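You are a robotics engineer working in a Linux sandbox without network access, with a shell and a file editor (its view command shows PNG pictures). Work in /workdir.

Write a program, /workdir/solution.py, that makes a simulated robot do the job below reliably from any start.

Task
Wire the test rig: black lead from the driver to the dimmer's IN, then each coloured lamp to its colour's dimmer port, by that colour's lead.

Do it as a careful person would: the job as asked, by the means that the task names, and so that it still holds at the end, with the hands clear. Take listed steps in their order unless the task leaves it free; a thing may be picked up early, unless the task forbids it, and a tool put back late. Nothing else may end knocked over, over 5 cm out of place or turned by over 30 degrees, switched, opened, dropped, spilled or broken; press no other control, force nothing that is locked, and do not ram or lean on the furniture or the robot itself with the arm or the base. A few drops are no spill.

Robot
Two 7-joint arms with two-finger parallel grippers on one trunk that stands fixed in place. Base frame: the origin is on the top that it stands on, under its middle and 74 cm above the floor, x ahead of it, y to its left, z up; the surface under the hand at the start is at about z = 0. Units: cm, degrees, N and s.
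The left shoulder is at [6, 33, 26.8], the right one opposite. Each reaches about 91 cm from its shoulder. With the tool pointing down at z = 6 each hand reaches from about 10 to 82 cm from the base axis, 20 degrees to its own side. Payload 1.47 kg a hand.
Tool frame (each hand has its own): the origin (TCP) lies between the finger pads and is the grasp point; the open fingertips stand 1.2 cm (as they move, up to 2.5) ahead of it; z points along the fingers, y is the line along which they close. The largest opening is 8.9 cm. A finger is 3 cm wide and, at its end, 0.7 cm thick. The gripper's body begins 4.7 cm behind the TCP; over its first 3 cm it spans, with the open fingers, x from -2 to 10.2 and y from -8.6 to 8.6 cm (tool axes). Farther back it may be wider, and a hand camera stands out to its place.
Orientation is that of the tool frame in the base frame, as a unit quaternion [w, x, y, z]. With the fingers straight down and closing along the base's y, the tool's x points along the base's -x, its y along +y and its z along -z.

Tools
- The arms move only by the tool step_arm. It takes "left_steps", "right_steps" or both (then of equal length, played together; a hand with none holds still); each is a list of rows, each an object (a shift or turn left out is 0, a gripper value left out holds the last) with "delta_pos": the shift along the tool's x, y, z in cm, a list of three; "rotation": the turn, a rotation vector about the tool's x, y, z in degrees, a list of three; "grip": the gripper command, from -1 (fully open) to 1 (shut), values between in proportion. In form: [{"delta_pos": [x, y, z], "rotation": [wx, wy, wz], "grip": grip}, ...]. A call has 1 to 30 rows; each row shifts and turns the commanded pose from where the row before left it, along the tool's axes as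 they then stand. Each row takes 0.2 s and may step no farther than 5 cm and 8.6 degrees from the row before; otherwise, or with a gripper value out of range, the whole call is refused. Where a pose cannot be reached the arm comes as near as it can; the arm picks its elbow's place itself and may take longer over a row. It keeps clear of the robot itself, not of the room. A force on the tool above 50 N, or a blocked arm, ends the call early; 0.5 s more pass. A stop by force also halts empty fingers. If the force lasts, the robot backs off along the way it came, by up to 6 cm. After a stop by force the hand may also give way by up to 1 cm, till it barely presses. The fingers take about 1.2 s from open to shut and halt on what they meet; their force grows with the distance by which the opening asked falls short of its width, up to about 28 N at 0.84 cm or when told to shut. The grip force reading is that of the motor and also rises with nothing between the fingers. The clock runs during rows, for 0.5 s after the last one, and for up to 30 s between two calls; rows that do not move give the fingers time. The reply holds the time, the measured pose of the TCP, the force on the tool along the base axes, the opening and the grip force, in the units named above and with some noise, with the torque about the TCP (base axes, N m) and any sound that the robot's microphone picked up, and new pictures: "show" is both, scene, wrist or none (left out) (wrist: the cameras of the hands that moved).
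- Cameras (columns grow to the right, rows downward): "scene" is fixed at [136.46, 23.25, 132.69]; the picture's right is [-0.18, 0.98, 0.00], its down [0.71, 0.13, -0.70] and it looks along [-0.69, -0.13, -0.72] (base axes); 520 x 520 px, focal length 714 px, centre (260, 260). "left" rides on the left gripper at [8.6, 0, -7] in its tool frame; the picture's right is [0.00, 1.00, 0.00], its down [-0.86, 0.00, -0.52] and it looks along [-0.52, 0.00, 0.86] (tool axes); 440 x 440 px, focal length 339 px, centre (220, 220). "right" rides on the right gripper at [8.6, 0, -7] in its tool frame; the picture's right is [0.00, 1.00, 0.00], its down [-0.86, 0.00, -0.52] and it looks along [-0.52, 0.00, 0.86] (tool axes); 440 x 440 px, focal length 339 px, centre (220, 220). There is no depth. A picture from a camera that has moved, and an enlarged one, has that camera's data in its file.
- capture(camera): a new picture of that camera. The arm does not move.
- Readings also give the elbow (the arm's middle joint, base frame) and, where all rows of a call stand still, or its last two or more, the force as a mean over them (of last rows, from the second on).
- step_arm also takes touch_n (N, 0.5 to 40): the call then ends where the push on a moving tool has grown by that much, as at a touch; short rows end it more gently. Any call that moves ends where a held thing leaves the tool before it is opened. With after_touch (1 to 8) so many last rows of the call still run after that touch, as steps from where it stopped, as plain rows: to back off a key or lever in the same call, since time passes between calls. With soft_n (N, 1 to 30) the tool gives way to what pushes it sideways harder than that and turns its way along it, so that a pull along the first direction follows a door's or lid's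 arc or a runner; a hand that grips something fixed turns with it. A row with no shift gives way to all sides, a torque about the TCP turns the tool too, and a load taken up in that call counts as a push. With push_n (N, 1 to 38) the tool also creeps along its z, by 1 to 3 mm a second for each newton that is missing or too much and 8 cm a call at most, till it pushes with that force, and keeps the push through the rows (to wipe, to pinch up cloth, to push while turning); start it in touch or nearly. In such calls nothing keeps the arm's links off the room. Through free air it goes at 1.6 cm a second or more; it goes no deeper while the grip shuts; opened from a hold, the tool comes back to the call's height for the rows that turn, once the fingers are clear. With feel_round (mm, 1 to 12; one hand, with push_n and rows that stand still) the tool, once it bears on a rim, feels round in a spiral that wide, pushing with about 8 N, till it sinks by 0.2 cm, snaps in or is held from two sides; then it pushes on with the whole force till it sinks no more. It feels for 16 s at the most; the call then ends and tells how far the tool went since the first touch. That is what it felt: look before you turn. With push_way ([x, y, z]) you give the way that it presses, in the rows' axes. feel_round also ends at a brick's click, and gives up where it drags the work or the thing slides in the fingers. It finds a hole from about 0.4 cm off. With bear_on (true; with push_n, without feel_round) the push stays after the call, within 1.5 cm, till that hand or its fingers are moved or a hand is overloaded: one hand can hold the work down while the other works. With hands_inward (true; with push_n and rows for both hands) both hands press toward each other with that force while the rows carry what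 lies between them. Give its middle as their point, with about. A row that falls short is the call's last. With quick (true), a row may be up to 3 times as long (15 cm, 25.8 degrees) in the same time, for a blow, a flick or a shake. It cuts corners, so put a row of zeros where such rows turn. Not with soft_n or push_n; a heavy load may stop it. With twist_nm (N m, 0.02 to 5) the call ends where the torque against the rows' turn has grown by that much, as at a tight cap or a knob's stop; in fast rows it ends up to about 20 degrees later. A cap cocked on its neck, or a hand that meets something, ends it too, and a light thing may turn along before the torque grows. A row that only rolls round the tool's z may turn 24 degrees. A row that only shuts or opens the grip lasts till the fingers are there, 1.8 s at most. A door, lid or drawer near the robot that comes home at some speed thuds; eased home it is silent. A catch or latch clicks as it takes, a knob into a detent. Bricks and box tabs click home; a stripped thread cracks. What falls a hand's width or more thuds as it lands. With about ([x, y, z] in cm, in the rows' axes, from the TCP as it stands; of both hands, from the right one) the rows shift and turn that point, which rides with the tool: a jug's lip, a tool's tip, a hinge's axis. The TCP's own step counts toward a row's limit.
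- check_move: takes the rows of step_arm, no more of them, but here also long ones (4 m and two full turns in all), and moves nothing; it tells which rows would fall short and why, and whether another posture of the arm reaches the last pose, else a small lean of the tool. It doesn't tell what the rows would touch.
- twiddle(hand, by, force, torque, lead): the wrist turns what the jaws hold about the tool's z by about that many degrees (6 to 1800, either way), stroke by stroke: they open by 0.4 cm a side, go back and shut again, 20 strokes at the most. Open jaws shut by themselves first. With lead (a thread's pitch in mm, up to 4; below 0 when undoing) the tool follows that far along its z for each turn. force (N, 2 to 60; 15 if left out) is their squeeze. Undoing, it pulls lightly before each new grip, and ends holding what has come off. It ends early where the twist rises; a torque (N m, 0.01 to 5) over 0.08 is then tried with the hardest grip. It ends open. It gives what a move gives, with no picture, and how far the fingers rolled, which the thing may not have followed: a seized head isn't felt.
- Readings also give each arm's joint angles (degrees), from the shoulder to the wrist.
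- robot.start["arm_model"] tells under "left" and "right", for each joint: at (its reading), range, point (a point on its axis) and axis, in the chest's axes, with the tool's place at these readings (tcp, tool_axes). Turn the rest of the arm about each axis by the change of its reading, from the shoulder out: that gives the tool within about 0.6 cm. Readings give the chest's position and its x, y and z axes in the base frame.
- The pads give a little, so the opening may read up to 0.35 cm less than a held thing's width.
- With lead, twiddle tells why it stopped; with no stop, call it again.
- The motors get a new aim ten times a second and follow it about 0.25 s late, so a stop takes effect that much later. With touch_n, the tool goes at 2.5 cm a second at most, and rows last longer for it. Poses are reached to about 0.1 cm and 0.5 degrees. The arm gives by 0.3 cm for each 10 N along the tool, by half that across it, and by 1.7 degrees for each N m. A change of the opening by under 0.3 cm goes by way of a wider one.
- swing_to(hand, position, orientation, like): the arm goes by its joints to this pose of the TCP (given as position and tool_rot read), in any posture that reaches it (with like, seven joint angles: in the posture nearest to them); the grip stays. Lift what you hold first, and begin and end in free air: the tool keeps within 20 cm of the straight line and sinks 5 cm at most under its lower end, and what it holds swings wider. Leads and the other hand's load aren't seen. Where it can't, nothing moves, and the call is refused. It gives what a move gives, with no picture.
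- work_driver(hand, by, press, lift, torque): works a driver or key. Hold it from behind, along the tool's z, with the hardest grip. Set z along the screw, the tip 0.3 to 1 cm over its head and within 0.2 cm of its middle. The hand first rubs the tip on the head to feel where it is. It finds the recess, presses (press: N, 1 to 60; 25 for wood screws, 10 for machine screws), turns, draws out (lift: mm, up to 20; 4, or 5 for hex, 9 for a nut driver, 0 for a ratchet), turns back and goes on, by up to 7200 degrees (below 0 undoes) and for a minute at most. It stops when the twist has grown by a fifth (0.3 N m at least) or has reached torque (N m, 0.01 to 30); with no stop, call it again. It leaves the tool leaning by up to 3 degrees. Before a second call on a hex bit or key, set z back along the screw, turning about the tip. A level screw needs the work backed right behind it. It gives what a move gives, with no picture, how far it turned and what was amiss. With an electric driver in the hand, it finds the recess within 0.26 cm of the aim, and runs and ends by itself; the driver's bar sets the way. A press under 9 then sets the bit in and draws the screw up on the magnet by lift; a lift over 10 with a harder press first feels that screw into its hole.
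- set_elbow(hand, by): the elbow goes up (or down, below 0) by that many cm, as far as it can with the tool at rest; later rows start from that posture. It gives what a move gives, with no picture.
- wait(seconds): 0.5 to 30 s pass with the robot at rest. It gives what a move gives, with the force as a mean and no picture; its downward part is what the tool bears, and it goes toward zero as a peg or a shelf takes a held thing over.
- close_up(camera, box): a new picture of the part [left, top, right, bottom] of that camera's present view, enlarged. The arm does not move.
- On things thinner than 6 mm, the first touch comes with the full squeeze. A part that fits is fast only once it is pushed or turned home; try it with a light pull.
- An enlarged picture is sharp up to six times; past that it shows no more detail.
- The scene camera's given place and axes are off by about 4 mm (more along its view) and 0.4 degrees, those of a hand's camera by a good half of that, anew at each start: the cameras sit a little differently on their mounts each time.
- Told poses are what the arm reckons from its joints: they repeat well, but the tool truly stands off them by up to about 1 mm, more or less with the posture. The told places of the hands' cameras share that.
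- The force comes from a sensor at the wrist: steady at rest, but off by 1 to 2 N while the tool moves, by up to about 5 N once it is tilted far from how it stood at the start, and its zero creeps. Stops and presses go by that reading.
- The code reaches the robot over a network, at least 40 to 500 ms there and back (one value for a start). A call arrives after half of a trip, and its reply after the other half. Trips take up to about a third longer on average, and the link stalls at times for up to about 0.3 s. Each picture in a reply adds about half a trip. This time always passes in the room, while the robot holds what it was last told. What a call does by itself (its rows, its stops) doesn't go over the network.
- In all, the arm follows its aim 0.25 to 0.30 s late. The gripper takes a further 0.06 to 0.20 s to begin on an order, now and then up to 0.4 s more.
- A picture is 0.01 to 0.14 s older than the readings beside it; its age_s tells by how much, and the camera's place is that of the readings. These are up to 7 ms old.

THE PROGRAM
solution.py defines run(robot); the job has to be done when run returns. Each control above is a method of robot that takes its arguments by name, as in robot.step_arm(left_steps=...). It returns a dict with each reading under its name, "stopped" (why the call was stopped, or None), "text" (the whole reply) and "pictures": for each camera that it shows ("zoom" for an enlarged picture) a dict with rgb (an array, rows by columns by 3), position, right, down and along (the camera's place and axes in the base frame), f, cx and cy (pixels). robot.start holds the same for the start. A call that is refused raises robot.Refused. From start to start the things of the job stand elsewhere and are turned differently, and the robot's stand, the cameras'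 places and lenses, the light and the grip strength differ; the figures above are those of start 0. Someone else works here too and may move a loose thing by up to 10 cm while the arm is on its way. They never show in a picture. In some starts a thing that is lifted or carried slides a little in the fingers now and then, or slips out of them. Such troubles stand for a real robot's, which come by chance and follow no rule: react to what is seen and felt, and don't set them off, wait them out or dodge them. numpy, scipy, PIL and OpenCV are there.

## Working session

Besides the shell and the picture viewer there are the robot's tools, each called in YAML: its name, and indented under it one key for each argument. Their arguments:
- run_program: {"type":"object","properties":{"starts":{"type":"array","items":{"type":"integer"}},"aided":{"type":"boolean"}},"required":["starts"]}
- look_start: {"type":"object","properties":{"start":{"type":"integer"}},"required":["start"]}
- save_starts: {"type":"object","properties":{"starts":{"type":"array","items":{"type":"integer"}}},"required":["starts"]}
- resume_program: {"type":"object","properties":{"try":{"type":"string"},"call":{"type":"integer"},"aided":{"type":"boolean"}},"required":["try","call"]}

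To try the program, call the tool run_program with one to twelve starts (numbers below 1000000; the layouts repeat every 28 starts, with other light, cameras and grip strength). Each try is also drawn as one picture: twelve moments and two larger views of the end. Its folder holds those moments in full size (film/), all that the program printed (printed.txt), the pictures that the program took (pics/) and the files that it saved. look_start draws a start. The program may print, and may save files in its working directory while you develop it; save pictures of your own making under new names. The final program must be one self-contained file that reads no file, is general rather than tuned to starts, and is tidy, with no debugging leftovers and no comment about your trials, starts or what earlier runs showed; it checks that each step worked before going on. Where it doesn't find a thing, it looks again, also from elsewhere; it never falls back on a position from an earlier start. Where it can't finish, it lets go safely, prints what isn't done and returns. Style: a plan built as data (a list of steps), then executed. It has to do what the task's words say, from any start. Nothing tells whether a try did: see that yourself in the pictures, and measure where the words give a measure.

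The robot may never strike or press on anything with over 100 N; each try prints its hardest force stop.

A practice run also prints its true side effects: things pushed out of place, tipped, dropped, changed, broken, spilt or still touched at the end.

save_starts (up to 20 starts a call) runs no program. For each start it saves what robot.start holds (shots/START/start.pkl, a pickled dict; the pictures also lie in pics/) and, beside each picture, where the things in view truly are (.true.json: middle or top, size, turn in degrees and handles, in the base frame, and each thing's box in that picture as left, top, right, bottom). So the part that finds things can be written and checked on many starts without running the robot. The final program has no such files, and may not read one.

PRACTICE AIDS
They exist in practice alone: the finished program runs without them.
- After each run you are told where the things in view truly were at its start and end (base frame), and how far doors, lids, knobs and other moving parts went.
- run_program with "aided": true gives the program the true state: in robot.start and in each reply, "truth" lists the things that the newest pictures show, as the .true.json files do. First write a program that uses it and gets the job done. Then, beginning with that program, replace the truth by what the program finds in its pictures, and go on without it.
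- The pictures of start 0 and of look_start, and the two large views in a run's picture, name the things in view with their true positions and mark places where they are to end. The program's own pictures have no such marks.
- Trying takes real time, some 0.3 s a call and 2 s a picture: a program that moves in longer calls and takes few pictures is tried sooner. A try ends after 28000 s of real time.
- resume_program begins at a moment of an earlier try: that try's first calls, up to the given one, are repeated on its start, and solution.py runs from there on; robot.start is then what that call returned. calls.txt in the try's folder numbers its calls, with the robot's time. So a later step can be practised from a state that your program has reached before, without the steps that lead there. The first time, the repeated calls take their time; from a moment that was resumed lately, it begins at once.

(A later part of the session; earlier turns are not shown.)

```bash
cd /workdir && sed -n 1,420p solution.py
```

```text
"""Wires the test rig: finds the sockets and the plugs with the hand cameras and plugs each lead in."""
from collections import defaultdict
from contextlib import suppress
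from dataclasses import dataclass, field
from itertools import product

import cv2
import numpy as np
from scipy import ndimage
from scipy.optimize import least_squares
from scipy.spatial.transform import Rotation

UP = np.array([0.0, 0.0, 1.0])


# ---------------------------------------------------------------- geometry

def unit(v):
    return v / np.linalg.norm(v, axis=-1, keepdims=True)


def wrap(angle):
    return (angle + 180.0) % 360.0 - 180.0


def heading(yaw):
    return np.array([np.cos(np.radians(yaw)), np.sin(np.radians(yaw)), 0.0])


def yaw_of(v):
    return float(np.degrees(np.arctan2(v[1], v[0])))


def turn(axis, angle):
    return Rotation.from_euler(axis, angle, degrees=True).as_matrix()


def tool_axes(yaw, tilt=0.0, roll=0.0):
    """Fingers down with the camera toward yaw; tilt leans the wrist to the camera's side, roll to the tool's +y."""
    return turn("z", yaw) @ np.diag([1.0, -1.0, -1.0]) @ turn("x", roll) @ turn("y", -tilt)


def lattice(xs, ys, zs):
    return np.stack(np.meshgrid(xs, ys, zs, indexing="ij"), -1).reshape(-1, 3).astype(float)


def disk(radius):
    size = 2 * int(round(radius)) + 1
    return cv2.getStructuringElement(cv2.MORPH_ELLIPSE, (size, size))


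class View:
    """A picture with its camera; shift corrects the camera's told place."""

    def __init__(self, picture, shift=0.0):
        self.rgb = np.asarray(picture["rgb"], np.float32)
        self.origin = np.asarray(picture["position"], float) + shift
        self.axes = np.array([picture["right"], picture["down"], picture["along"]], float)
        self.f = float(picture["f"])
        self.centre = np.array([picture["cx"], picture["cy"]], float) - 0.5

    def project(self, points):
        p = (np.asarray(points) - self.origin) @ self.axes.T
        return self.f * p[..., :2] / np.maximum(p[..., 2:], 1e-3) + self.centre

    def ray(self, pixels):
        p = (np.asarray(pixels, float) - self.centre) / self.f
        return unit(p @ self.axes[:2] + self.axes[2])

    def on_plane(self, pixels, point, normal):
        rays = self.ray(pixels)
        return self.origin + rays * (((point - self.origin) @ normal) / (rays @ normal))[..., None]

    def shows(self, points, margin=0.0):
        p = self.project(points)
        return ((p >= margin) & (p <= np.array(self.rgb.shape[1::-1]) - 1 - margin)).all(-1)

    def at(self, pixels, image=None):
        image = self.rgb if image is None else image
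        pixels = np.asarray(pixels, np.float32)
        grid = pixels.reshape(-1, pixels.shape[-2], 2)
        values = cv2.remap(image, grid, None, cv2.INTER_LINEAR, borderMode=cv2.BORDER_REPLICATE)
        return values.reshape(pixels.shape[:-1] + image.shape[2:])

    def sample(self, points, image=None):
        return self.at(self.project(points), image)


# ---------------------------------------------------------------- hand cameras

CAMERA = np.array([8.6, 0.0, -7.0])
CAMERA_AXES = np.array([[0.0, 1.0, 0.0], [-0.8556, 0.0, -0.5176], [-0.5176, 0.0, 0.8556]])


def tool_pixels(view, shift, points):
    """Pixels of points given in the tool frame of the camera's own hand."""
    seen = (points - CAMERA - shift) @ CAMERA_AXES.T
    return view.f * seen[..., :2] / seen[..., 2:] + view.centre


def camera_shift(pictures, opening):
    """How far a hand camera sits off its told place (tool axes), from the outline of its open fingers."""
    view = View(pictures[0])
    light = np.mean([np.log(np.float32(p["rgb"]).max(2) + 25) for p in pictures], 0)
    light = cv2.GaussianBlur(light, (0, 0), 0.6)
    inner, outer = opening / 2, opening / 2 + 0.7
    outline = [((1.43, inner + 0.3, 1.19), (1.43, outer - 0.1, 1.19), (0, -1)),
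               ((1.1, inner, 1.09), (-1.1, inner, 1.09), (-1, 0)),
               ((-1.45, inner, 0.5), (-1.45, inner, -1.5), (-1, 0))]

    def contrast(shifts, gap):
        total = 0.0
        for (start, end, outward), side in product(outline, (-1, 1)):
            pixels = tool_pixels(view, shifts[:, None], np.linspace(start, end, 10) * [1, side, 1])
            across = gap * np.array(outward) * [side, 1]
            total = total + (view.at(pixels + across, light) - view.at(pixels - across, light)).mean(1)
        return total

    shift = np.zeros(3)
    for reach, gap in ((0.75, 1.5), (0.12, 0.8)):
        shifts = shift + lattice(*[np.linspace(-reach, reach, 25)] * 3)
        shift = shifts[np.argmax(contrast(shifts, gap))]
    return shift


# ---------------------------------------------------------------- colours

HUES = {"red": 0.0, "yellow": 49.0, "blue": 217.0}


def balanced(rgb):
    """The picture without its colour cast, judged by its grey parts."""
    pixels = rgb[::4, ::4].reshape(-1, 3)
    top = pixels.max(1)
    grey = pixels[(top - pixels.min(1) < 0.25 * top) & (top > 50) & (top < 245)]
    if len(grey) < 50:
        return rgb
    return rgb / np.float32(np.median(grey / grey.mean(1, keepdims=True), 0))


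def tint(rgb, colour):
    """Saturation where the hue is that of the colour, else 0."""
    rgb = np.float32(rgb)
    hue, saturation, value = cv2.cvtColor(rgb.reshape(-1, 1, 3), cv2.COLOR_RGB2HSV).reshape(rgb.shape).T
    return (saturation * value / (value + 12) * (np.abs(wrap(hue - HUES[colour])) < 16)).T


def looks_like(rgb, colour):
    return (rgb.max(-1) < 110) & (np.ptp(rgb, axis=-1) < 28) if colour == "black" else tint(rgb, colour) > 0.3


def colour_name(rgb):
    name = max(HUES, key=lambda colour: tint(rgb, colour))
    return name if tint(rgb, name) > 0.35 else None


# ---------------------------------------------------------------- sockets

SOCKET_HEIGHT = 4.3
SOCKET_RADIUS = 1.25


def ring(normal, count):
    angles = (np.arange(count) + 0.5) * 2 * np.pi / count
    return np.outer(np.cos(angles), np.cross(UP, normal)) + np.outer(np.sin(angles), UP)


def spot_sockets(view, normal):
    """Round socket plates that face about along the normal: (score, (colour, kind), place)."""
    rgb = balanced(view.rgb)
    pixels = np.float32(np.mgrid[:rgb.shape[0], :rgb.shape[1]][::-1].transpose(1, 2, 0))
    places = view.on_plane(pixels, SOCKET_HEIGHT * UP, UP)
    spokes = ring(normal, 16)
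    inner = np.array([view.sample(places + 0.7 * SOCKET_RADIUS * s, rgb) for s in spokes])
    outer = np.array([view.sample(places + 1.17 * SOCKET_RADIUS * s, rgb) for s in spokes])
    plate, face = inner.mean(0), np.median(outer, 0)
    way = unit(face - plate + 1e-3)
    contrast = np.sort(((outer - inner) * way).sum(-1), 0)[:8].mean(0)
    score = contrast / (np.linalg.norm(inner.std(0), axis=-1) + 20)
    rays = view.ray(pixels)
    score[(rays @ normal > -0.3) | (rays[..., 2] > -0.2)] = 0
    found = []
    for v, u in np.argwhere((score == ndimage.maximum_filter(score, 11)) & (score > 1.4)):
        plate_colour, face_colour = colour_name(plate[v, u]), colour_name(face[v, u])
        if rgb[v, u].max() > 0.75 * max(plate[v, u].max(), face[v, u].max()):
            continue
        if face_colour:
            name = (face_colour, "lamp")
        elif plate[v, u].max() < 0.55 * face[v, u].max():
            name = ("black", None)
        elif plate_colour:
            name = (plate_colour, "dimmer")
        else:
            continue
        found.append((float(score[v, u]), name, places[v, u]))
    return found


def plate_rim(view, place, normal):
    """Pixels on the rim of the socket plate that lies near the place, or None."""
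    spokes = ring(normal, 48)
    basis = np.array([np.cross(UP, normal), UP])
    radius = SOCKET_RADIUS
    for reach in (0.55, 0.3, 0.18):
        radii = radius + np.linspace(-reach, reach, 61)
        points = place + spokes[:, None] * radii[:, None]
        if not view.shows(points).all():
            return None
        values = view.sample(points)
        way = unit(np.median(values[:, -12:], (0, 1)) - np.median(values[:, :12], (0, 1)) + 1e-3)
        slope = ndimage.gaussian_filter1d(values @ way, 0.04 / (radii[1] - radii[0]), axis=1, order=1, mode="nearest")
        rim = radii[slope.argmax(1), None] * spokes
        fit = least_squares(lambda c: np.linalg.norm(rim - c[:2] @ basis, axis=1) - c[2], [0, 0, radius],
                            loss="cauchy", f_scale=0.03)
        pixels = view.project(place + rim)[np.abs(fit.fun) < 0.06]
        place, radius = place + fit.x[:2] @ basis, fit.x[2]
    return pixels if len(pixels) >= 32 and abs(radius - SOCKET_RADIUS) < 0.15 else None


# ---------------------------------------------------------------- plugs and leads on the table

COLOURS = ("black", *HUES)
LEAD_WIDTH = 0.4
PLUG_WIDTH = 1.4
PLUG_HALF = 1.5     # from the middle of the body to either of its ends
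PIN_TIP = 2.5       # from the middle of the body to the tip of the pin


def plug_parts():
    """Convex parts of a plug, as points in its own frame (x toward the pin): body and strain relief."""
    half = np.array([PLUG_HALF, PLUG_WIDTH / 2, PLUG_WIDTH / 2])
    signs = lattice((-1, 1), (-1, 1), (-1, 1))
    rounding = unit(lattice((0, 1), (0, 1), (0, 1))[1:])
    body = (signs[:, None] * (half - 0.22 + 0.22 * rounding)).reshape(-1, 3)
    circle = ring(np.array([1.0, 0.0, 0.0]), 12)
    relief = np.vstack([0.45 * circle - [PLUG_HALF, 0, 0], 0.29 * circle - [PLUG_HALF + 1.0, 0, 0]])
    return body, relief


PLUG_PARTS = plug_parts()


def silhouette(shape, parts):
    """The union of the convex hulls of the given pixel sets, from 0 to 1."""
    image = np.zeros(shape, np.uint8)
    for pixels in parts:
        hull = cv2.convexHull(np.int32(np.round(np.clip(pixels, -2e4, 2e4) * 16)))
        cv2.fillConvexPoly(image, hull, 1, cv2.LINE_8, 4)
    return image


def climb(score, start, steps, rounds=4):
    """Pattern search for the nearest maximum: (parameters, score)."""
    best, steps = np.array(start, float), np.diag(np.array(steps, float))
    top = score(best)
    for _ in range(rounds):
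        for _ in range(12):
            trials = np.vstack([best + steps, best - steps])
            scores = [score(trial) for trial in trials]
            if max(scores) <= top:
                break
            best, top = trials[np.argmax(scores)], max(scores)
        steps = steps / 2
    return best, top


@dataclass
class Plug:
    colour: str
    middle: np.ndarray
    yaw: float      # the way the pin points
    score: float


@dataclass
class Rig:
    sockets: dict
    normal: np.ndarray

    def __post_init__(self):
        self.origin = np.mean(list(self.sockets.values()), 0) * [1, 1, 0]
        self.axes = np.array([self.normal, np.cross(UP, self.normal), UP])
        along = self.local(np.array(list(self.sockets.values())))[:, 1]
        self.ends = np.array([along.min() - 5.5, along.max() + 5.5])

    def local(self, points):
        """Distance in front of the socket faces, place along the rig, and height."""
        return (points - self.origin) @ self.axes.T

    def world(self, points):
        return np.asarray(points, float) @ self.axes + self.origin

    def blocks(self):
        """Corners of the board and of the row of devices on it."""
        board, devices = lattice((-7, 0.65), self.ends, (0, 1.3)), lattice((-7, 0.2), self.ends, (1, 9))
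        return [self.world(board), self.world(devices)]


class TopView:
    """What a picture shows of the table in front of the rig, as seen from above."""

    CELL = 0.1

    def __init__(self, view, rig, filled):
        self.view, self.rig, self.filled = view, rig, set(filled)
        width = view.rgb.shape[1] - 1
        last_row = view.centre[1] + 0.08 * view.f
        corners = view.on_plane([[0, 0], [width, 0], [0, last_row], [width, last_row]], PLUG_WIDTH / 2 * UP, UP)
        self.corner = corners.min(0)
        rows, columns = np.int32((corners.max(0) - self.corner)[:2] / self.CELL)
        self.points = self.place(np.mgrid[:rows, :columns][::-1].transpose(1, 2, 0))
        pixels = view.project(self.points)
        self.picture = balanced(view.rgb)
        self.rgb = view.at(pixels, self.picture)
        board, devices = self.covered()
        clear = view.shows(self.points) & (pixels[..., 1] < last_row) & ~devices
        self.seen, self.board = clear & ~board, clear & board
        self.masks, darkness = self.segment()
        self.solid = self.solids(darkness)

    def place(self, cells):
        cells = np.asarray(cells, float)
        return self.corner + self.CELL * np.stack([cells[..., 1], cells[..., 0], 0 * cells[..., 0]], -1)

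    def cell(self, points):
        """Column and row at which points appear, whatever their height."""
        rays = np.asarray(points) - self.view.origin
        flat = self.view.origin + rays * (self.corner[2] - self.view.origin[2]) / np.minimum(rays[..., 2:], -1.0)
        return (flat - self.corner)[..., 1::-1] / self.CELL

    def covered(self):
        """Where the board is seen in place of the table, and where the devices and the plugs that sit in them are."""
        stub = lattice((0.0, 3.6), (-0.9, 0.9), (-0.9, 0.9)) @ self.rig.axes
        blocks = [self.cell(b) for b in self.rig.blocks() + [self.rig.sockets[name] + stub for name in self.filled]]
        return [silhouette(self.points.shape[:2], parts) > 0 for parts in (blocks[:1], blocks[1:])]

    def segment(self):
        """For each colour, how surely (0 to 1) a cell shows its lead; and how much darker than the table it is."""
        rgb = cv2.GaussianBlur(self.rgb, (0, 0), 0.6)
        value = rgb.max(2)
        saturation = (value - rgb.min(2)) / (value + 12)
        grey = self.seen & (saturation < 0.18)
        grey = cv2.morphologyEx(np.uint8(grey & (value > 0.62 * np.median(value[grey]))), cv2.MORPH_OPEN, disk(2))
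        labels, _ = ndimage.label(grey)
        broad = np.isin(labels, labels[cv2.distanceTransform(grey, cv2.DIST_L2, 3) > 1.5 / self.CELL])
        local = self.rig.local(self.points)
        by_rig = (local[..., 0] < 8) & (local[..., 1] > self.rig.ends[0]) & (local[..., 1] < self.rig.ends[1])
        self.table = silhouette(grey.shape, [np.argwhere(broad | by_rig)[:, ::-1]] if broad.any() else []) > 0
        valid = self.seen & (cv2.dilate(np.uint8(self.table), disk(2)) > 0)
        masks = {colour: np.clip((tint(rgb, colour) - 0.17) / 0.26, 0, 1) * valid for colour in HUES}
        plain = self.seen & self.table & (saturation < 0.25)
        nearest = ndimage.distance_transform_edt(grey == 0, return_distances=False, return_indices=True)
        ground = cv2.medianBlur(np.uint8(np.clip(np.where(plain, value, value[tuple(nearest)]), 1, 255)), 55)
        darkness = np.float32((1 - value / ground) * valid * (1 - np.max(list(masks.values()), 0)))
        glossy = cv2.morphologyEx(darkness, cv2.MORPH_CLOSE, disk(7))
        masks["black"] = np.clip(((darkness + glossy) / 2 - 0.08) / 0.3, 0, 1) * np.clip((0.4 - saturation) / 0.1, 0, 1)
        return {colour: np.float32(mask) for colour, mask in masks.items()}, darkness

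    def evidence(self, colour):
        """From 1 where a cell shows the colour's lead to -1 on bare table; near 0 where it may be hidden."""
        others = np.max([self.masks[c] for c in COLOURS if c != colour], 0)
        own = self.masks[colour]
        on_table = own - (1 - own) * (1 - 0.7 * others)
        if colour in HUES:
            beside_it = np.clip((tint(self.rgb, colour) - 0.4) / 0.1, -1, 1)
        else:
            beside_it = np.where(self.board, -0.3, 2.0 * looks_like(self.rgb, colour) - 1)
        return np.float32(np.select([self.seen & self.table, self.seen | self.board], [on_table, beside_it], -0.3))

    def plugs(self, colour):
        """The colour's plugs that lie on the table, the surest first."""
        evidence = self.evidence(colour)
        thick = cv2.GaussianBlur(evidence, (0, 0), 0.5 / self.CELL)
        peaks = np.argwhere((thick == ndimage.maximum_filter(thick, 15)) & (thick > -0.05))
        around = lattice((-1.3, 1.3), (-1.3, 1.3), (0,))
        peaks = [p for p in peaks if self.view.shows(self.points[tuple(p)] + around).all()
                 and self.value(self.table, self.points[tuple(p)] + 0.3 * around, 1.0).min() > 0.5]
        peaks = sorted(peaks, key=lambda p: -thick[tuple(p)])[:8]
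        found = []
        for plug in sorted((self.fit(colour, evidence, p[::-1]) for p in peaks), key=lambda plug: -plug.score):
            if plug.score > 0.48 and all(np.linalg.norm(plug.middle - other.middle) > 1.4 for other in found):
                found.append(plug)
        return found

    def fit(self, colour, evidence, cell):
        """The plug whose outline best matches the patch round the cell."""
        size, zoom = 90, 2
        patch = cv2.getRectSubPix(cv2.copyMakeBorder(evidence, 1, 1, 1, 1, cv2.BORDER_CONSTANT, value=-0.3),
                                  (size, size), (cell[0] + 1.0, cell[1] + 1.0))
        patch = cv2.resize(patch, None, fx=zoom, fy=zoom)

        def draw(pose, parts):
            middle, axes = np.array([*pose[:2], PLUG_WIDTH / 2]), turn("z", pose[2])
            return silhouette(patch.shape, [(self.cell(p @ axes.T + middle) - cell + size / 2) * zoom - 0.5 for p in parts])

        stub = lattice((-3.2, -2.5), (-0.15, 0.15), (-0.1, 0.1))

        def cover(pose):
            return cv2.mean(patch, draw(pose, (*PLUG_PARTS, stub)))[0]

        starts = sorted(([*self.place(cell)[:2], yaw] for yaw in range(0, 360, 15)), key=cover)
        starts = starts[-2:] + [starts[-1] + np.array([0, 0, 180])]
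        pose, inside = max((climb(cover, start, (0.3, 0.3, 6)) for start in starts), key=lambda result: result[1])
        shape = draw(pose, PLUG_PARTS)
        halo = cv2.dilate(shape, disk(6 * zoom)) - cv2.dilate(shape, disk(2 * zoom))
        neck = cv2.mean(patch, draw(pose, [stub]))[0]
        middle = np.array([*pose[:2], PLUG_WIDTH / 2])
        beyond_rig = np.max((self.rig.local(middle)[1] - self.rig.ends) * [-1, 1])
        score = (inside - cv2.mean(patch, halo)[0]) / 2 + 0.25 * min(neck, 0) - 0.03 * np.clip(beyond_rig - 2, 0, 7)
        return Plug(colour, middle, wrap(pose[2]), score)

    def occupancy(self, name):
        """How much of a plug (0 to 1) is seen sticking out of the socket."""
        spots = self.rig.sockets[name] + lattice(np.arange(0.3, 3.7, 0.1), (-0.3, 0.0, 0.3), (0.0,)) @ self.rig.axes
        match = looks_like(self.view.sample(spots, self.picture), name[0]) & self.view.shows(spots)
        return match.reshape(-1, 3).any(1).mean()

    def value(self, image, points, outside=0.0):
        cells = self.cell(points)
        return ndimage.map_coordinates(np.float32(image), [cells[..., 1], cells[..., 0]], order=1, cval=outside)
```

```bash
cd /workdir && sed -n 420,900p solution.py
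```

```text
        return ndimage.map_coordinates(np.float32(image), [cells[..., 1], cells[..., 0]], order=1, cval=outside)

    def solids(self, darkness):
        """For each colour, the cells that surely show its lead; the dark rim beside a coloured thing is its shadow."""
        solids = {colour: cv2.morphologyEx(np.uint8(self.masks[colour] > 0.5), cv2.MORPH_OPEN, disk(1)) for colour in HUES}
        solids = {colour: cv2.morphologyEx(solid, cv2.MORPH_CLOSE, disk(4)) for colour, solid in solids.items()}
        coloured, dark = np.max(list(solids.values()), 0), np.uint8(self.masks["black"] > 0.75)
        free = cv2.morphologyEx(dark * (1 - cv2.dilate(coloured, disk(5))), cv2.MORPH_OPEN, disk(1))
        pins = cv2.dilate(cv2.erode(coloured, disk(5)), disk(18)) > 0
        labels, _ = ndimage.label(free)
        deep = np.bincount(labels.ravel(), (free * (self.masks["black"] > 0.95)).ravel()) > 20
        solids["black"] = np.uint8(deep[labels] | (cv2.erode(darkness, np.ones((2, 2))) > 0.44) & ~pins)
        for _ in range(4):
            solids["black"] = dark * cv2.dilate(solids["black"], disk(8))
        return solids

    def clutter(self):
        """Cells under any lead or other thing, and cells under something thicker than a lead."""
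        solids = list(self.solid.values())
        return np.max(solids, 0), np.max([cv2.morphologyEx(solid, cv2.MORPH_OPEN, disk(5)) for solid in solids], 0)

    def outline(self, plug):
        parts = [self.cell(part @ turn("z", plug.yaw).T + plug.middle) for part in PLUG_PARTS]
        return silhouette(self.seen.shape, parts)

    def crossed(self, plug, back, front, half_width):
        """Whether another lead lies over this stretch of the plug's axis."""
        spots = lattice(np.arange(back, front, 0.1), np.linspace(-half_width, half_width, 7), (half_width,))
        others = np.max([self.masks[c] for c in COLOURS if c != plug.colour], 0)
        over = self.value(others, spots @ turn("z", plug.yaw).T + plug.middle) > 0.7
        return over.sum() > 8

    def wired(self, colour):
        """Cells under the other leads that are plugged in, and so hang in the air."""
        return np.max([np.zeros(self.seen.shape, np.uint8)] + [self.solid[c] for c, _ in self.filled if c != colour], 0)

    def trace(self, plug):
        """Points every half cm along the lead from the plug's tail on, as far as it can be followed."""
        own = cv2.GaussianBlur(self.masks[plug.colour], (0, 0), 1.5)
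        veiled = cv2.dilate(np.uint8((np.max(list(self.masks.values()), 0) > 0.6) | ~self.seen), disk(2))
        yaw = plug.yaw + 180
        path, sure, doubt = [plug.middle + (PLUG_HALF + 1.0) * heading(yaw)], 1, 0.0
        bends = np.arange(-18, 19, 3)
        while doubt < 6 and len(path) < 64:
            height = max(path[-1][2] - 0.07, LEAD_WIDTH / 2)
            start = np.array([*path[-1][:2], height])
            support = self.value(own, np.array([start + np.outer([0.5, 1.0, 1.5, 2.5], heading(yaw + b)) for b in bends]))
            best = np.argmax(support @ [0.4, 0.3, 0.2, 0.1] - 0.002 * np.abs(bends))
            yaw += bends[best]
            path.append(start + 0.5 * heading(yaw))
            if support[best, 0] > 0.35:
                sure, doubt = len(path), 0.0
            else:
                doubt += 1 - 0.6 * self.value(veiled, path[-1:])[0]
        return np.array(path[:sure])


# ---------------------------------------------------------------- grasps

FULL_OPENING = 8.9
READY_OPENING = 2.9
FINGER_REACH = 2.48     # fingertips ahead of the TCP when they are nearly shut
KNUCKLE = 0.6           # by which a finger is thicker a little behind its tip
OVERHANG = 0.65         # the plug's middle is held this far ahead of the fingers' middle
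WORK_TILT = 5.0
STIFF_POINTS = 14       # so much of a lead's path moves as one piece with the plug
DEVICE_SIZES = {"lamp": (3.15, 9.3), "driver": (4.1, 8.0), "dimmer": (2.7, 7.3)}     # reach beside a socket, height


@dataclass
class Pose:
    position: np.ndarray
    yaw: float
    tilt: float = 0.0
    roll: float = 0.0

    @property
    def axes(self):
        return tool_axes(self.yaw, self.tilt, self.roll)

    def moved(self, shift):
        return Pose(self.position + shift, self.yaw, self.tilt, self.roll)


@dataclass
class Grasp:
    pose: Pose
    opening: float
    width: float    # of what is taken
    cost: float


def gripper_points(opening):
    """Points on the outside of the fingers, their linkage and the camera, in the tool frame."""
    behind_tip = np.arange(0.0, 8.1, 0.5)
    outer = opening / 2 + np.interp(behind_tip, (0, 1.3, 1.5, 3.5, 4.0, 5.5, 6.7), (0.7, 0.7, 1.3, 1.5, 1.9, 3.35, 5.1))
    fingers = [[x * (1.0 if back < 4 else 1.3), share * y, FINGER_REACH - back]
               for back, y in zip(behind_tip, outer) for x in (-1.5, 0, 1.5) for share in np.linspace(-1, 1, 7)]
    return np.vstack([fingers, lattice(np.linspace(2, 10.2, 8), (-2.1, 0, 2.1), (-4.7, -6.5))])


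def hits_rig(rig, filled, pose, opening):
    """Whether the gripper, at the pose or on its way down to it, meets the rig or a plug that sits in it."""
    points = gripper_points(opening)
    points = np.vstack([points - [0, 0, back] for back in (0, 1, 2, 3, 4)]) @ pose.axes.T + pose.position
    out, along, height = rig.local(points).T
    hit = (out < 0.65) & (height < 1.35) & (along > rig.ends[0] - 0.5) & (along < rig.ends[1] + 0.5)
    for name, socket in rig.sockets.items():
        aside = np.abs(along - rig.local(socket)[1])
        half_width, top = DEVICE_SIZES[name[1]]
        hit |= (out < 0.25) & (aside < half_width + 0.35) & (height < 7.6)
        hit |= (out < 0.0) & (aside < half_width - 0.3) & (height < top + 0.3)
        if name in filled:
            hit |= (out < 4.8) & (aside < 1.3) & (np.abs(height - socket[2]) < 1.3)
    return hit.any()


def resting_pose(spot, yaw, tilt, roll, opening, clearance):
    """The pose with the fingertips' middle over the spot and their lowest corner at the clearance."""
    axes = tool_axes(yaw, tilt, roll)
    corners = lattice((-1.5, 1.5), (-opening / 2 - 0.7, opening / 2 + 0.7), (0,)) @ axes.T
    height = clearance - corners[:, 2].min()
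    tips = spot + axes[:, 2] * (height - spot[2]) / axes[2, 2]
    return Pose(tips - FINGER_REACH * axes[:, 2], yaw, tilt, roll)


def sunk_pose(rig, grasp):
    """The grasp's pose once the fingers are nearly shut; a hand that leans far rakes outward till it can right itself."""
    pose, roll = grasp.pose, np.clip(grasp.pose.roll, -14, 14)
    tips = pose.position + FINGER_REACH * pose.axes[:, 2] + 0.18 * abs(pose.roll - roll) * rig.normal
    if roll != pose.roll:
        return resting_pose(tips, pose.yaw, pose.tilt, roll, grasp.width + 0.2, 0.06)
    return pose.moved((grasp.opening - grasp.width - 0.2) / 2 * abs(np.tan(np.radians(roll))) * pose.axes[:, 2])


def under_fingers(top, image, spot, yaw, inner, opening):
    """The area (cm2) of the image that lies where the fingers come down and close."""
    across = np.arange(inner, opening / 2 + 0.85, 0.1)
    cells = lattice(np.arange(-1.6, 1.65, 0.1), np.r_[across, -across], (0,))
    return top.value(image, cells @ turn("z", yaw).T + spot).sum() * 0.01


def plug_grasps(top, plug, bold=False):
    """Ways to take the plug by its body, camera on the lead's side, the best first.

    The fingers may shut over a lead that lies flat on the table; only bold grasps risk one that may be raised.
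    """
    if top.crossed(plug, -1.3, 1.3, 0.45):
        return []
    apart = 1 - cv2.dilate(top.outline(plug), disk(2))
    thin, thick = (image * apart for image in top.clutter())
    if not bold:
        leaned_on = top.crossed(plug, -4.5, -1.3, 0.1) or top.crossed(plug, -1.3, 1.5, 0.75)
        thick = np.maximum(thick, thin if leaned_on else top.wired(plug.colour))
    yaw = plug.yaw + 180
    grasps = []
    for opening, aside in ((READY_OPENING, 0.0), (2.3, 0.0), (2.3, 0.22), (2.3, -0.22), (4.2, 0.0)):
        spot = plug.middle + OVERHANG * heading(yaw) + aside * heading(yaw + 90)
        if under_fingers(top, thick, spot, yaw, 0.6, opening) > 0.08:
            continue
        leads = under_fingers(top, thin, spot, yaw, 0.6, opening)
        bumps = under_fingers(top, thick, spot, yaw, 0.6, opening + 2 * KNUCKLE)
        for tilt, roll in product((WORK_TILT, 16.0), (0, 6, -6, 12, -12)):
            pose = resting_pose(spot, yaw, tilt, roll, opening, 0.15)
            cost = abs(roll) / 7 + (tilt - WORK_TILT) / 3 + abs(opening - READY_OPENING) + 2 * abs(aside) + 4 * bumps
            if leads > 0.15:
                high = resting_pose(spot, yaw, tilt, 0, opening, 0.48)
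                pose, cost = pose.moved(max(0.0, high.position[2] - pose.position[2]) * UP), cost + 1.5 + leads
            if not hits_rig(top.rig, top.filled, pose, opening):
                grasps.append(Grasp(pose, opening, PLUG_WIDTH, cost))
    return sorted(grasps, key=lambda grasp: grasp.cost)


def too_near(rig, plug):
    """Whether the plug lies so near the rig that the gripper has to lean far over to take it."""
    spot = plug.middle - OVERHANG * heading(plug.yaw)
    poses = [resting_pose(spot, plug.yaw + 180, WORK_TILT, roll, READY_OPENING, 0.15) for roll in (0, 7, -7)]
    return all(hits_rig(rig, (), pose, READY_OPENING) for pose in poses)


def lead_grasps(top, plug, path):
    """Ways to take the lead, by the plug's tail or farther along its path, the best first."""
    own = cv2.dilate(top.outline(plug), disk(2))
    cv2.polylines(own, [np.int32(np.round(top.cell(path)))], False, 1, 7)
    others = np.max([top.masks[c] > 0.5 for c in HUES if c != plug.colour], 0)
    thin, thick = (image * (1 - own) for image in top.clutter())
    crowd = 8.0 * np.maximum(thin, others) + 16.0 * top.wired(plug.colour) + 25.0 * thick
    seated_ends = [top.rig.sockets[name] for name in top.filled if name[0] == plug.colour]
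    options = []
    for opening, roll in product((1.9, 1.4), (0, 7, -7, 14, -14, 20, -20, 26, -26)):
        spot = plug.middle - (PLUG_HALF + 1.9) * heading(plug.yaw)
        options.append((spot, plug.yaw + 180, roll, opening, 0.8, opening * abs(roll) / 8 + 1.9 - opening))
    for i in range(4, len(path) - 3):
        bare = top.value(top.masks[plug.colour], np.linspace(path[i - 3:i + 3], path[i - 2:i + 4], 4)) > 0.4
        course = yaw_of(path[i + 3] - path[i - 3])
        to_rig = np.clip(wrap(2 * (yaw_of(top.rig.axes[1]) - course)) / 2, -20, 20)
        leverage = sum(max(0.0, 15 - np.linalg.norm(path[i] - end)) for end in seated_ends)
        for (opening, outward), skew in product(((1.9, 0.0), (1.3, 0.0), (1.3, 0.25)), (0, to_rig)):
            cost = (0.25 + 0.1 * leverage) * i + 10 * (1 - bare.mean()) + 3 * (1.9 - opening + outward) + 0.1 * abs(skew)
            spot = path[i - 2:i + 3].mean(0) + outward * top.rig.normal
            options.append((spot, course + skew, 0.0, opening + 0.03 * abs(skew), LEAD_WIDTH, cost))
    grasps = []
    for spot, yaw, roll, opening, width, cost in options:
        pose = resting_pose(spot, yaw, 0.0, roll, opening, 0.04)
        if not hits_rig(top.rig, top.filled, pose, opening):
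            cost += 5 * under_fingers(top, thick, spot, yaw, opening / 2 + 0.8, opening + 2 * KNUCKLE)
            grasps.append(Grasp(pose, opening, width, cost + under_fingers(top, crowd, spot, yaw, 0.05, opening)))
    return sorted(grasps, key=lambda grasp: grasp.cost)


def towed(plug, path, shift):
    """Where the plug comes to lie when the far end of the path is drawn by the shift: (middle, yaw)."""
    if len(path) <= STIFF_POINTS:
        return plug.middle + shift, plug.yaw
    joints = np.vstack([path[-7:6:-16], plug.middle]) * [1, 1, 0]
    links = np.linalg.norm(np.diff(joints, axis=0), axis=1)
    for _ in range(12):
        joints[0] += shift / 12
        for i, link in enumerate(links):
            joints[i + 1] = joints[i] + link * unit(joints[i + 1] - joints[i])
    return joints[-1] + plug.middle[2] * UP, yaw_of(joints[-1] - joints[-2])


def clearing_shift(tops, plug, path, far_end, shortest, overreach):
    """The shift of the path's last point that leaves the plug in the open and in reach, and disturbs the least."""
    anchored = any(colour == plug.colour for colour, _ in tops[0].filled)
    rig, grip, onward = tops[0].rig, path[-1], unit((path[-1] - plug.middle) * [1, 1, 0])
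    plug_room = lattice(np.arange(-3.5, 3.1, 0.25), np.arange(-2.75, 2.8, 0.25), (0,))
    lead_room = lattice(np.arange(-2, 10.1, 0.25), np.arange(-1.75, 1.8, 0.25), (0,)) @ turn("z", yaw_of(onward)).T + grip
    loose, crowds, gaps = [], [], []
    for top in tops:
        foreign = cv2.dilate(top.masks[plug.colour], disk(3)) < 0.5
        thin, thick = (image * foreign for image in top.clutter())
        wired = top.wired(plug.colour)
        loose.append((thin + 3 * thick) * (1 - wired))
        crowds.append(thin + 3 * thick + 3 * wired)
        gaps.append(cv2.distanceTransform(1 - wired, cv2.DIST_L2, 3).clip(0, 6 / top.CELL) * top.CELL)

    def highest(images, points):
        return np.max([top.value(image, points) for top, image in zip(tops, images)], 0)

    def gap(points):
        return np.min([top.value(image, points + 2 * UP, 6.0) for top, image in zip(tops, gaps)], 0)

    def cost(shift):
        middle, yaw = towed(plug, path, shift)
        way = np.linspace(grip, grip + shift, 60)
        total = 0.025 * (shift @ shift) + 40 * highest(crowds, plug_room @ turn("z", yaw).T + middle).mean()
        total += 15 * highest(loose, lead_room + shift).mean() + 3 * overreach(grip + shift, middle)
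        total += 7 * highest(loose, way[:, None] + np.outer((0, 4, 8, 12), onward)).max(0).clip(0, 1).mean()
        passage = gap(way).clip(0, 3) + 0.1
        total += 25 * (1 - passage.min() / passage[0]) - 1.2 * gap(middle[None])[0]
        places = [middle, grip + shift]
        total += sum(2.5 * max(0.0, 7.2 - out) + 3 * max(0.0, out - 22) for out in rig.local(np.array(places))[:, 0])
        if anchored:
            slack = max(np.linalg.norm(grip - far_end), 25 - len(path) / 2)
            total += 3 * max(0.0, np.linalg.norm(grip + shift - far_end) - slack)
        elif far_end is not None:
            chord = unit(far_end - grip)
            places.append(far_end + chord * (shift @ chord))
        if len(path) > STIFF_POINTS:
            total += 5 * max(0.0, -shift @ onward)
        alongs = rig.local(np.array(places))[:, 1]
        return total + sum(2 * max(0.0, rig.ends[0] + 1 - along, along - rig.ends[1] + 3) for along in alongs)

    distances = [distance for distance in (3, 3.75, 4.5, 6, 8, 11, 14, 18) if distance >= shortest]
    return min((distance * heading(yaw) for yaw in range(0, 360, 15) for distance in distances), key=cost)


# ---------------------------------------------------------------- the plug in the hand

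HAND_BOX = (140, 215, 300, 375)


@dataclass
class Hold:
    """Where a plug's middle is in the tool frame, and the tilt of the tool at which the plug is level."""
    x: float
    z: float
    tilt: float

    @property
    def middle(self):
        return np.array([self.x, 0.0, self.z])

    def is_sound(self):
        return -1.7 < self.x < -0.1 and 0.5 < self.z < 2.8 and -3 < self.tilt < 25


def plug_edges():
    """Edges of a plug that cross the picture, as weight and spots (x back, y, z down, rounding toward the pin's side)."""
    def rim(side, ys):
        x, z = side * (0.31 - PLUG_HALF), side * (0.31 - PLUG_WIDTH / 2)
        return [(x, y, z, side * np.sqrt(0.31 ** 2 - max(abs(y) - 0.39, 0) ** 2)) for y in np.outer(ys, (-1, 1)).flat]

    def arc(x, radius, angles):
        return [(x, radius * np.sin(a), radius * np.cos(a), 0.0) for a in np.radians(angles)]

    pin = [(0.25 - PIN_TIP, y, 0.0, np.sqrt(0.25 ** 2 - y ** 2)) for y in (-0.12, -0.04, 0.04, 0.12)]
    return [(0.35, rim(1, (0.33, 0.4, 0.47))), (0.3, rim(-1, (0.46, 0.53))), (0.12, pin),
            (0.08, arc(PLUG_HALF + 1.0, 0.29, (-50, 50, 150, 180, 210))), (0.15, arc(PLUG_HALF, 0.45, range(140, 221, 20)))]


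def in_hand_pixels(view, shift, holds, spots):
    """Pixels of the plug's spots for each of the holds (x, z, tilt)."""
    x, y, z, rounding = np.array(spots).T
    cos, sin = np.cos(np.radians(holds[:, 2:])), np.sin(np.radians(holds[:, 2:]))
    points = np.stack(np.broadcast_arrays(holds[:, :1] + cos * x + sin * z, y, holds[:, 1:2] - sin * x + cos * z), -1)
    return tool_pixels(view, shift, points + np.outer(rounding, CAMERA_AXES[1]))


def back_colours(view, shift, hold):
    """What the picture shows where the held plug's upper side is."""
    back = [(x, y, -PLUG_WIDTH / 2, 0.0) for x in np.linspace(-1.2, 1.8, 12) for y in np.linspace(-0.45, 0.45, 5)]
    return view.at(in_hand_pixels(view, shift, np.array([[hold.x, hold.z, hold.tilt]]), back))[0]


def carries_other_lead(view, shift, colour, hold):
    rgb = back_colours(view, shift, hold)
    other = np.any([looks_like(rgb, c) for c in HUES if c != colour], 0)
    if colour != "black":
        other |= looks_like(rgb, "black") & (np.ptp(rgb, axis=-1) < 11)
    return other.mean() > 0.2


def find_hold(view, shift, colour, expected):
    """How the plug sits between the fingers, or None if no plug of the colour is seen there."""
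    rgb = cv2.GaussianBlur(view.rgb, (0, 0), sigmaX=2.0, sigmaY=1.3)
    slope = np.linalg.norm(np.gradient(np.log(rgb + 25), axis=0), axis=2)
    edges = np.float32(slope / (slope + 0.04) * (slope / (cv2.dilate(slope, np.ones((9, 1))) + 1e-6)))
    prior = np.array([expected.x, expected.z, expected.tilt])

    def best_of(holds):
        fit = sum(weight * view.at(in_hand_pixels(view, shift, holds, spots), edges).mean(1)
                  for weight, spots in plug_edges())
        doubt = 0.05 * np.log1p((((holds - prior) / [0.5, 0.12, 3.0]) ** 2).sum(1))
        return holds[np.argmax(fit - doubt)], fit[np.argmax(fit - doubt)], np.max(fit - doubt)

    slides = lattice(np.arange(-1.5, 1.5, 0.025), np.arange(-0.96, 1.0, 0.04), (0,))
    hold, fit, _ = max((best_of(prior + slides + [0, 0, pitch]) for pitch in np.arange(-30, 31, 1.5)), key=lambda r: r[2])
    share = looks_like(back_colours(view, shift, Hold(*hold)), colour).mean()
    return Hold(*hold) if fit > 0.4 and share > 0.25 else None


# ---------------------------------------------------------------- arms

SIDE = {"left": 1.0, "right": -1.0}
OTHER = {"left": "right", "right": "left"}
ELBOW_UP = [0, -30, 0, 120, 0, 80, 0]


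class Setback(Exception):
    """A step did not work out and has to be taken up again."""


class Arms:
    """Moves the hands through poses given in the base frame."""

    def __init__(self, robot):
        self.robot = robot
        self.state = robot.start
        self.shut = set()
        self.sounds = ""
        self.camera_shift = {hand: np.zeros(3) for hand in SIDE}
        self.shoulder = {hand: np.array(robot.start["arm_model"][hand]["point"][0]) + robot.start["chest position"]
                         for hand in SIDE}

    def bearing(self, hand, position):
        return yaw_of(position - self.shoulder[hand])

    def span(self, hand, position):
        return np.linalg.norm((position - self.shoulder[hand])[:2])

    def wrist_yaw(self, hand, position, yaw):
        """The same yaw, counted so that it lies within the wrist's range."""
        bearing = self.bearing(hand, position)
        return bearing + wrap(yaw - bearing)

    def pose(self, hand):
        w, x, y, z = self.state[hand + "_tool_rot"]
        upright = Rotation.from_quat([x, y, z, w]) * Rotation.from_euler("x", 180, degrees=True)
        yaw, roll, tilt = upright.as_euler("ZXY", degrees=True)
        position = np.array(self.state[hand + "_position"], float)
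        return Pose(position, self.wrist_yaw(hand, position, yaw), tilt, roll)

    def opening(self, hand):
        return self.state[hand + "_gripper_width"]

    def force(self, hand):
        return np.array(self.state[hand + "_force"], float)

    def step(self, rows, **options):
        self.state = self.robot.step_arm(**{hand + "_steps": r for hand, r in rows.items()}, **options)
        self.sounds += str(self.state.get("heard") or "")
        return self.state

    def heard(self, sound):
        """Whether the sound came since it was last asked for."""
        before, self.sounds = self.sounds, self.sounds.replace(sound, "")
        return before != self.sounds

    def rows(self, hand, waypoints, pace):
        rows, here = [], self.pose(hand)
        for goal in waypoints:
            start = np.array([*here.position, here.yaw, here.tilt, here.roll])
            change = np.array([*goal.position, goal.yaw, goal.tilt, goal.roll]) - start
            count = int(max(np.linalg.norm(change[:3]) / pace, np.linalg.norm(change[3:]) / 7.0)) + 1
            for i in range(1, count + 1):
                values = start + change * i / count
                there = Pose(values[:3], *values[3:])
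                rows.append({"delta_pos": (here.axes.T @ (there.position - here.position)).tolist(),
                             "rotation": Rotation.from_matrix(here.axes.T @ there.axes).as_rotvec(degrees=True).tolist()})
                here = there
        return rows

    def move(self, paths, pace=4.5, opening=None, **options):
        """Takes each hand through its waypoints; tells whether all arrived."""
        rows = {hand: self.rows(hand, waypoints, pace) for hand, waypoints in paths.items()}
        count = max(map(len, rows.values()))
        for hand in rows:
            rows[hand] += [{}] * (count - len(rows[hand]))
            if opening is not None:
                rows[hand][0]["grip"] = 1 - 2 * opening / FULL_OPENING
        for first in range(0, count, 30):
            if self.step({hand: r[first:first + 30] for hand, r in rows.items()}, **options)["stopped"]:
                break
        return all(self.is_at(hand, waypoints[-1]) for hand, waypoints in paths.items())

    def is_at(self, hand, goal):
        pose = self.pose(hand)
        angle = np.degrees(Rotation.from_matrix(pose.axes.T @ goal.axes).magnitude())
        return np.linalg.norm(pose.position - goal.position) < 0.5 and angle < 3

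    def go(self, hand, *waypoints, **options):
        if not (self.move({hand: waypoints}, **options)
                or not self.state["stopped"] and self.move({hand: waypoints[-1:]}, **options)):
            raise Setback(f"the {hand} hand did not arrive ({self.state['stopped'] or 'out of reach'})")

    def nudge(self, hand, shift):
        self.step({hand: [{"delta_pos": (self.pose(hand).axes.T @ shift).tolist()}]})

    def open(self, hand, opening):
        self.shut.discard(hand)
        self.step({hand: [{"grip": 1 - 2 * opening / FULL_OPENING}]})

    def close(self, hand):
        self.shut.add(hand)
        self.step({hand: [{"grip": 1.0}, {}]}, soft_n=6)

    def holds(self, hand, widths):
        return widths[0] < self.opening(hand) < widths[1] and self.state[hand + "_finger_force"] > 8

    def reaches(self, hand, *waypoints):
        rows = self.rows(hand, waypoints, 4.5)
        return len(rows) > 30 or "short" not in self.robot.check_move(**{hand + "_steps": rows})["text"]

    def swing(self, hand, pose):
        x, y, z, w = Rotation.from_matrix(pose.axes).as_quat().tolist()
        with suppress(self.robot.Refused):
            self.state = self.robot.swing_to(hand=hand, position=pose.position.tolist(), orientation=[w, x, y, z],
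                                             like=ELBOW_UP)

    def picture(self, hand, box=None):
        if box is None:
            return self.robot.capture(camera=hand)["pictures"][hand]
        return self.robot.close_up(camera=hand, box=[int(b) for b in box])["pictures"]["zoom"]

    def view_of(self, hand, picture):
        tool = np.array([picture["right"], picture["down"], picture["along"]]).T @ CAMERA_AXES
        return View(picture, tool @ self.camera_shift[hand])

    def look(self, hand, box=None):
        return self.view_of(hand, self.picture(hand, box))


# ---------------------------------------------------------------- the job

@dataclass(frozen=True)
class Step:
    """One step of the plan.
```

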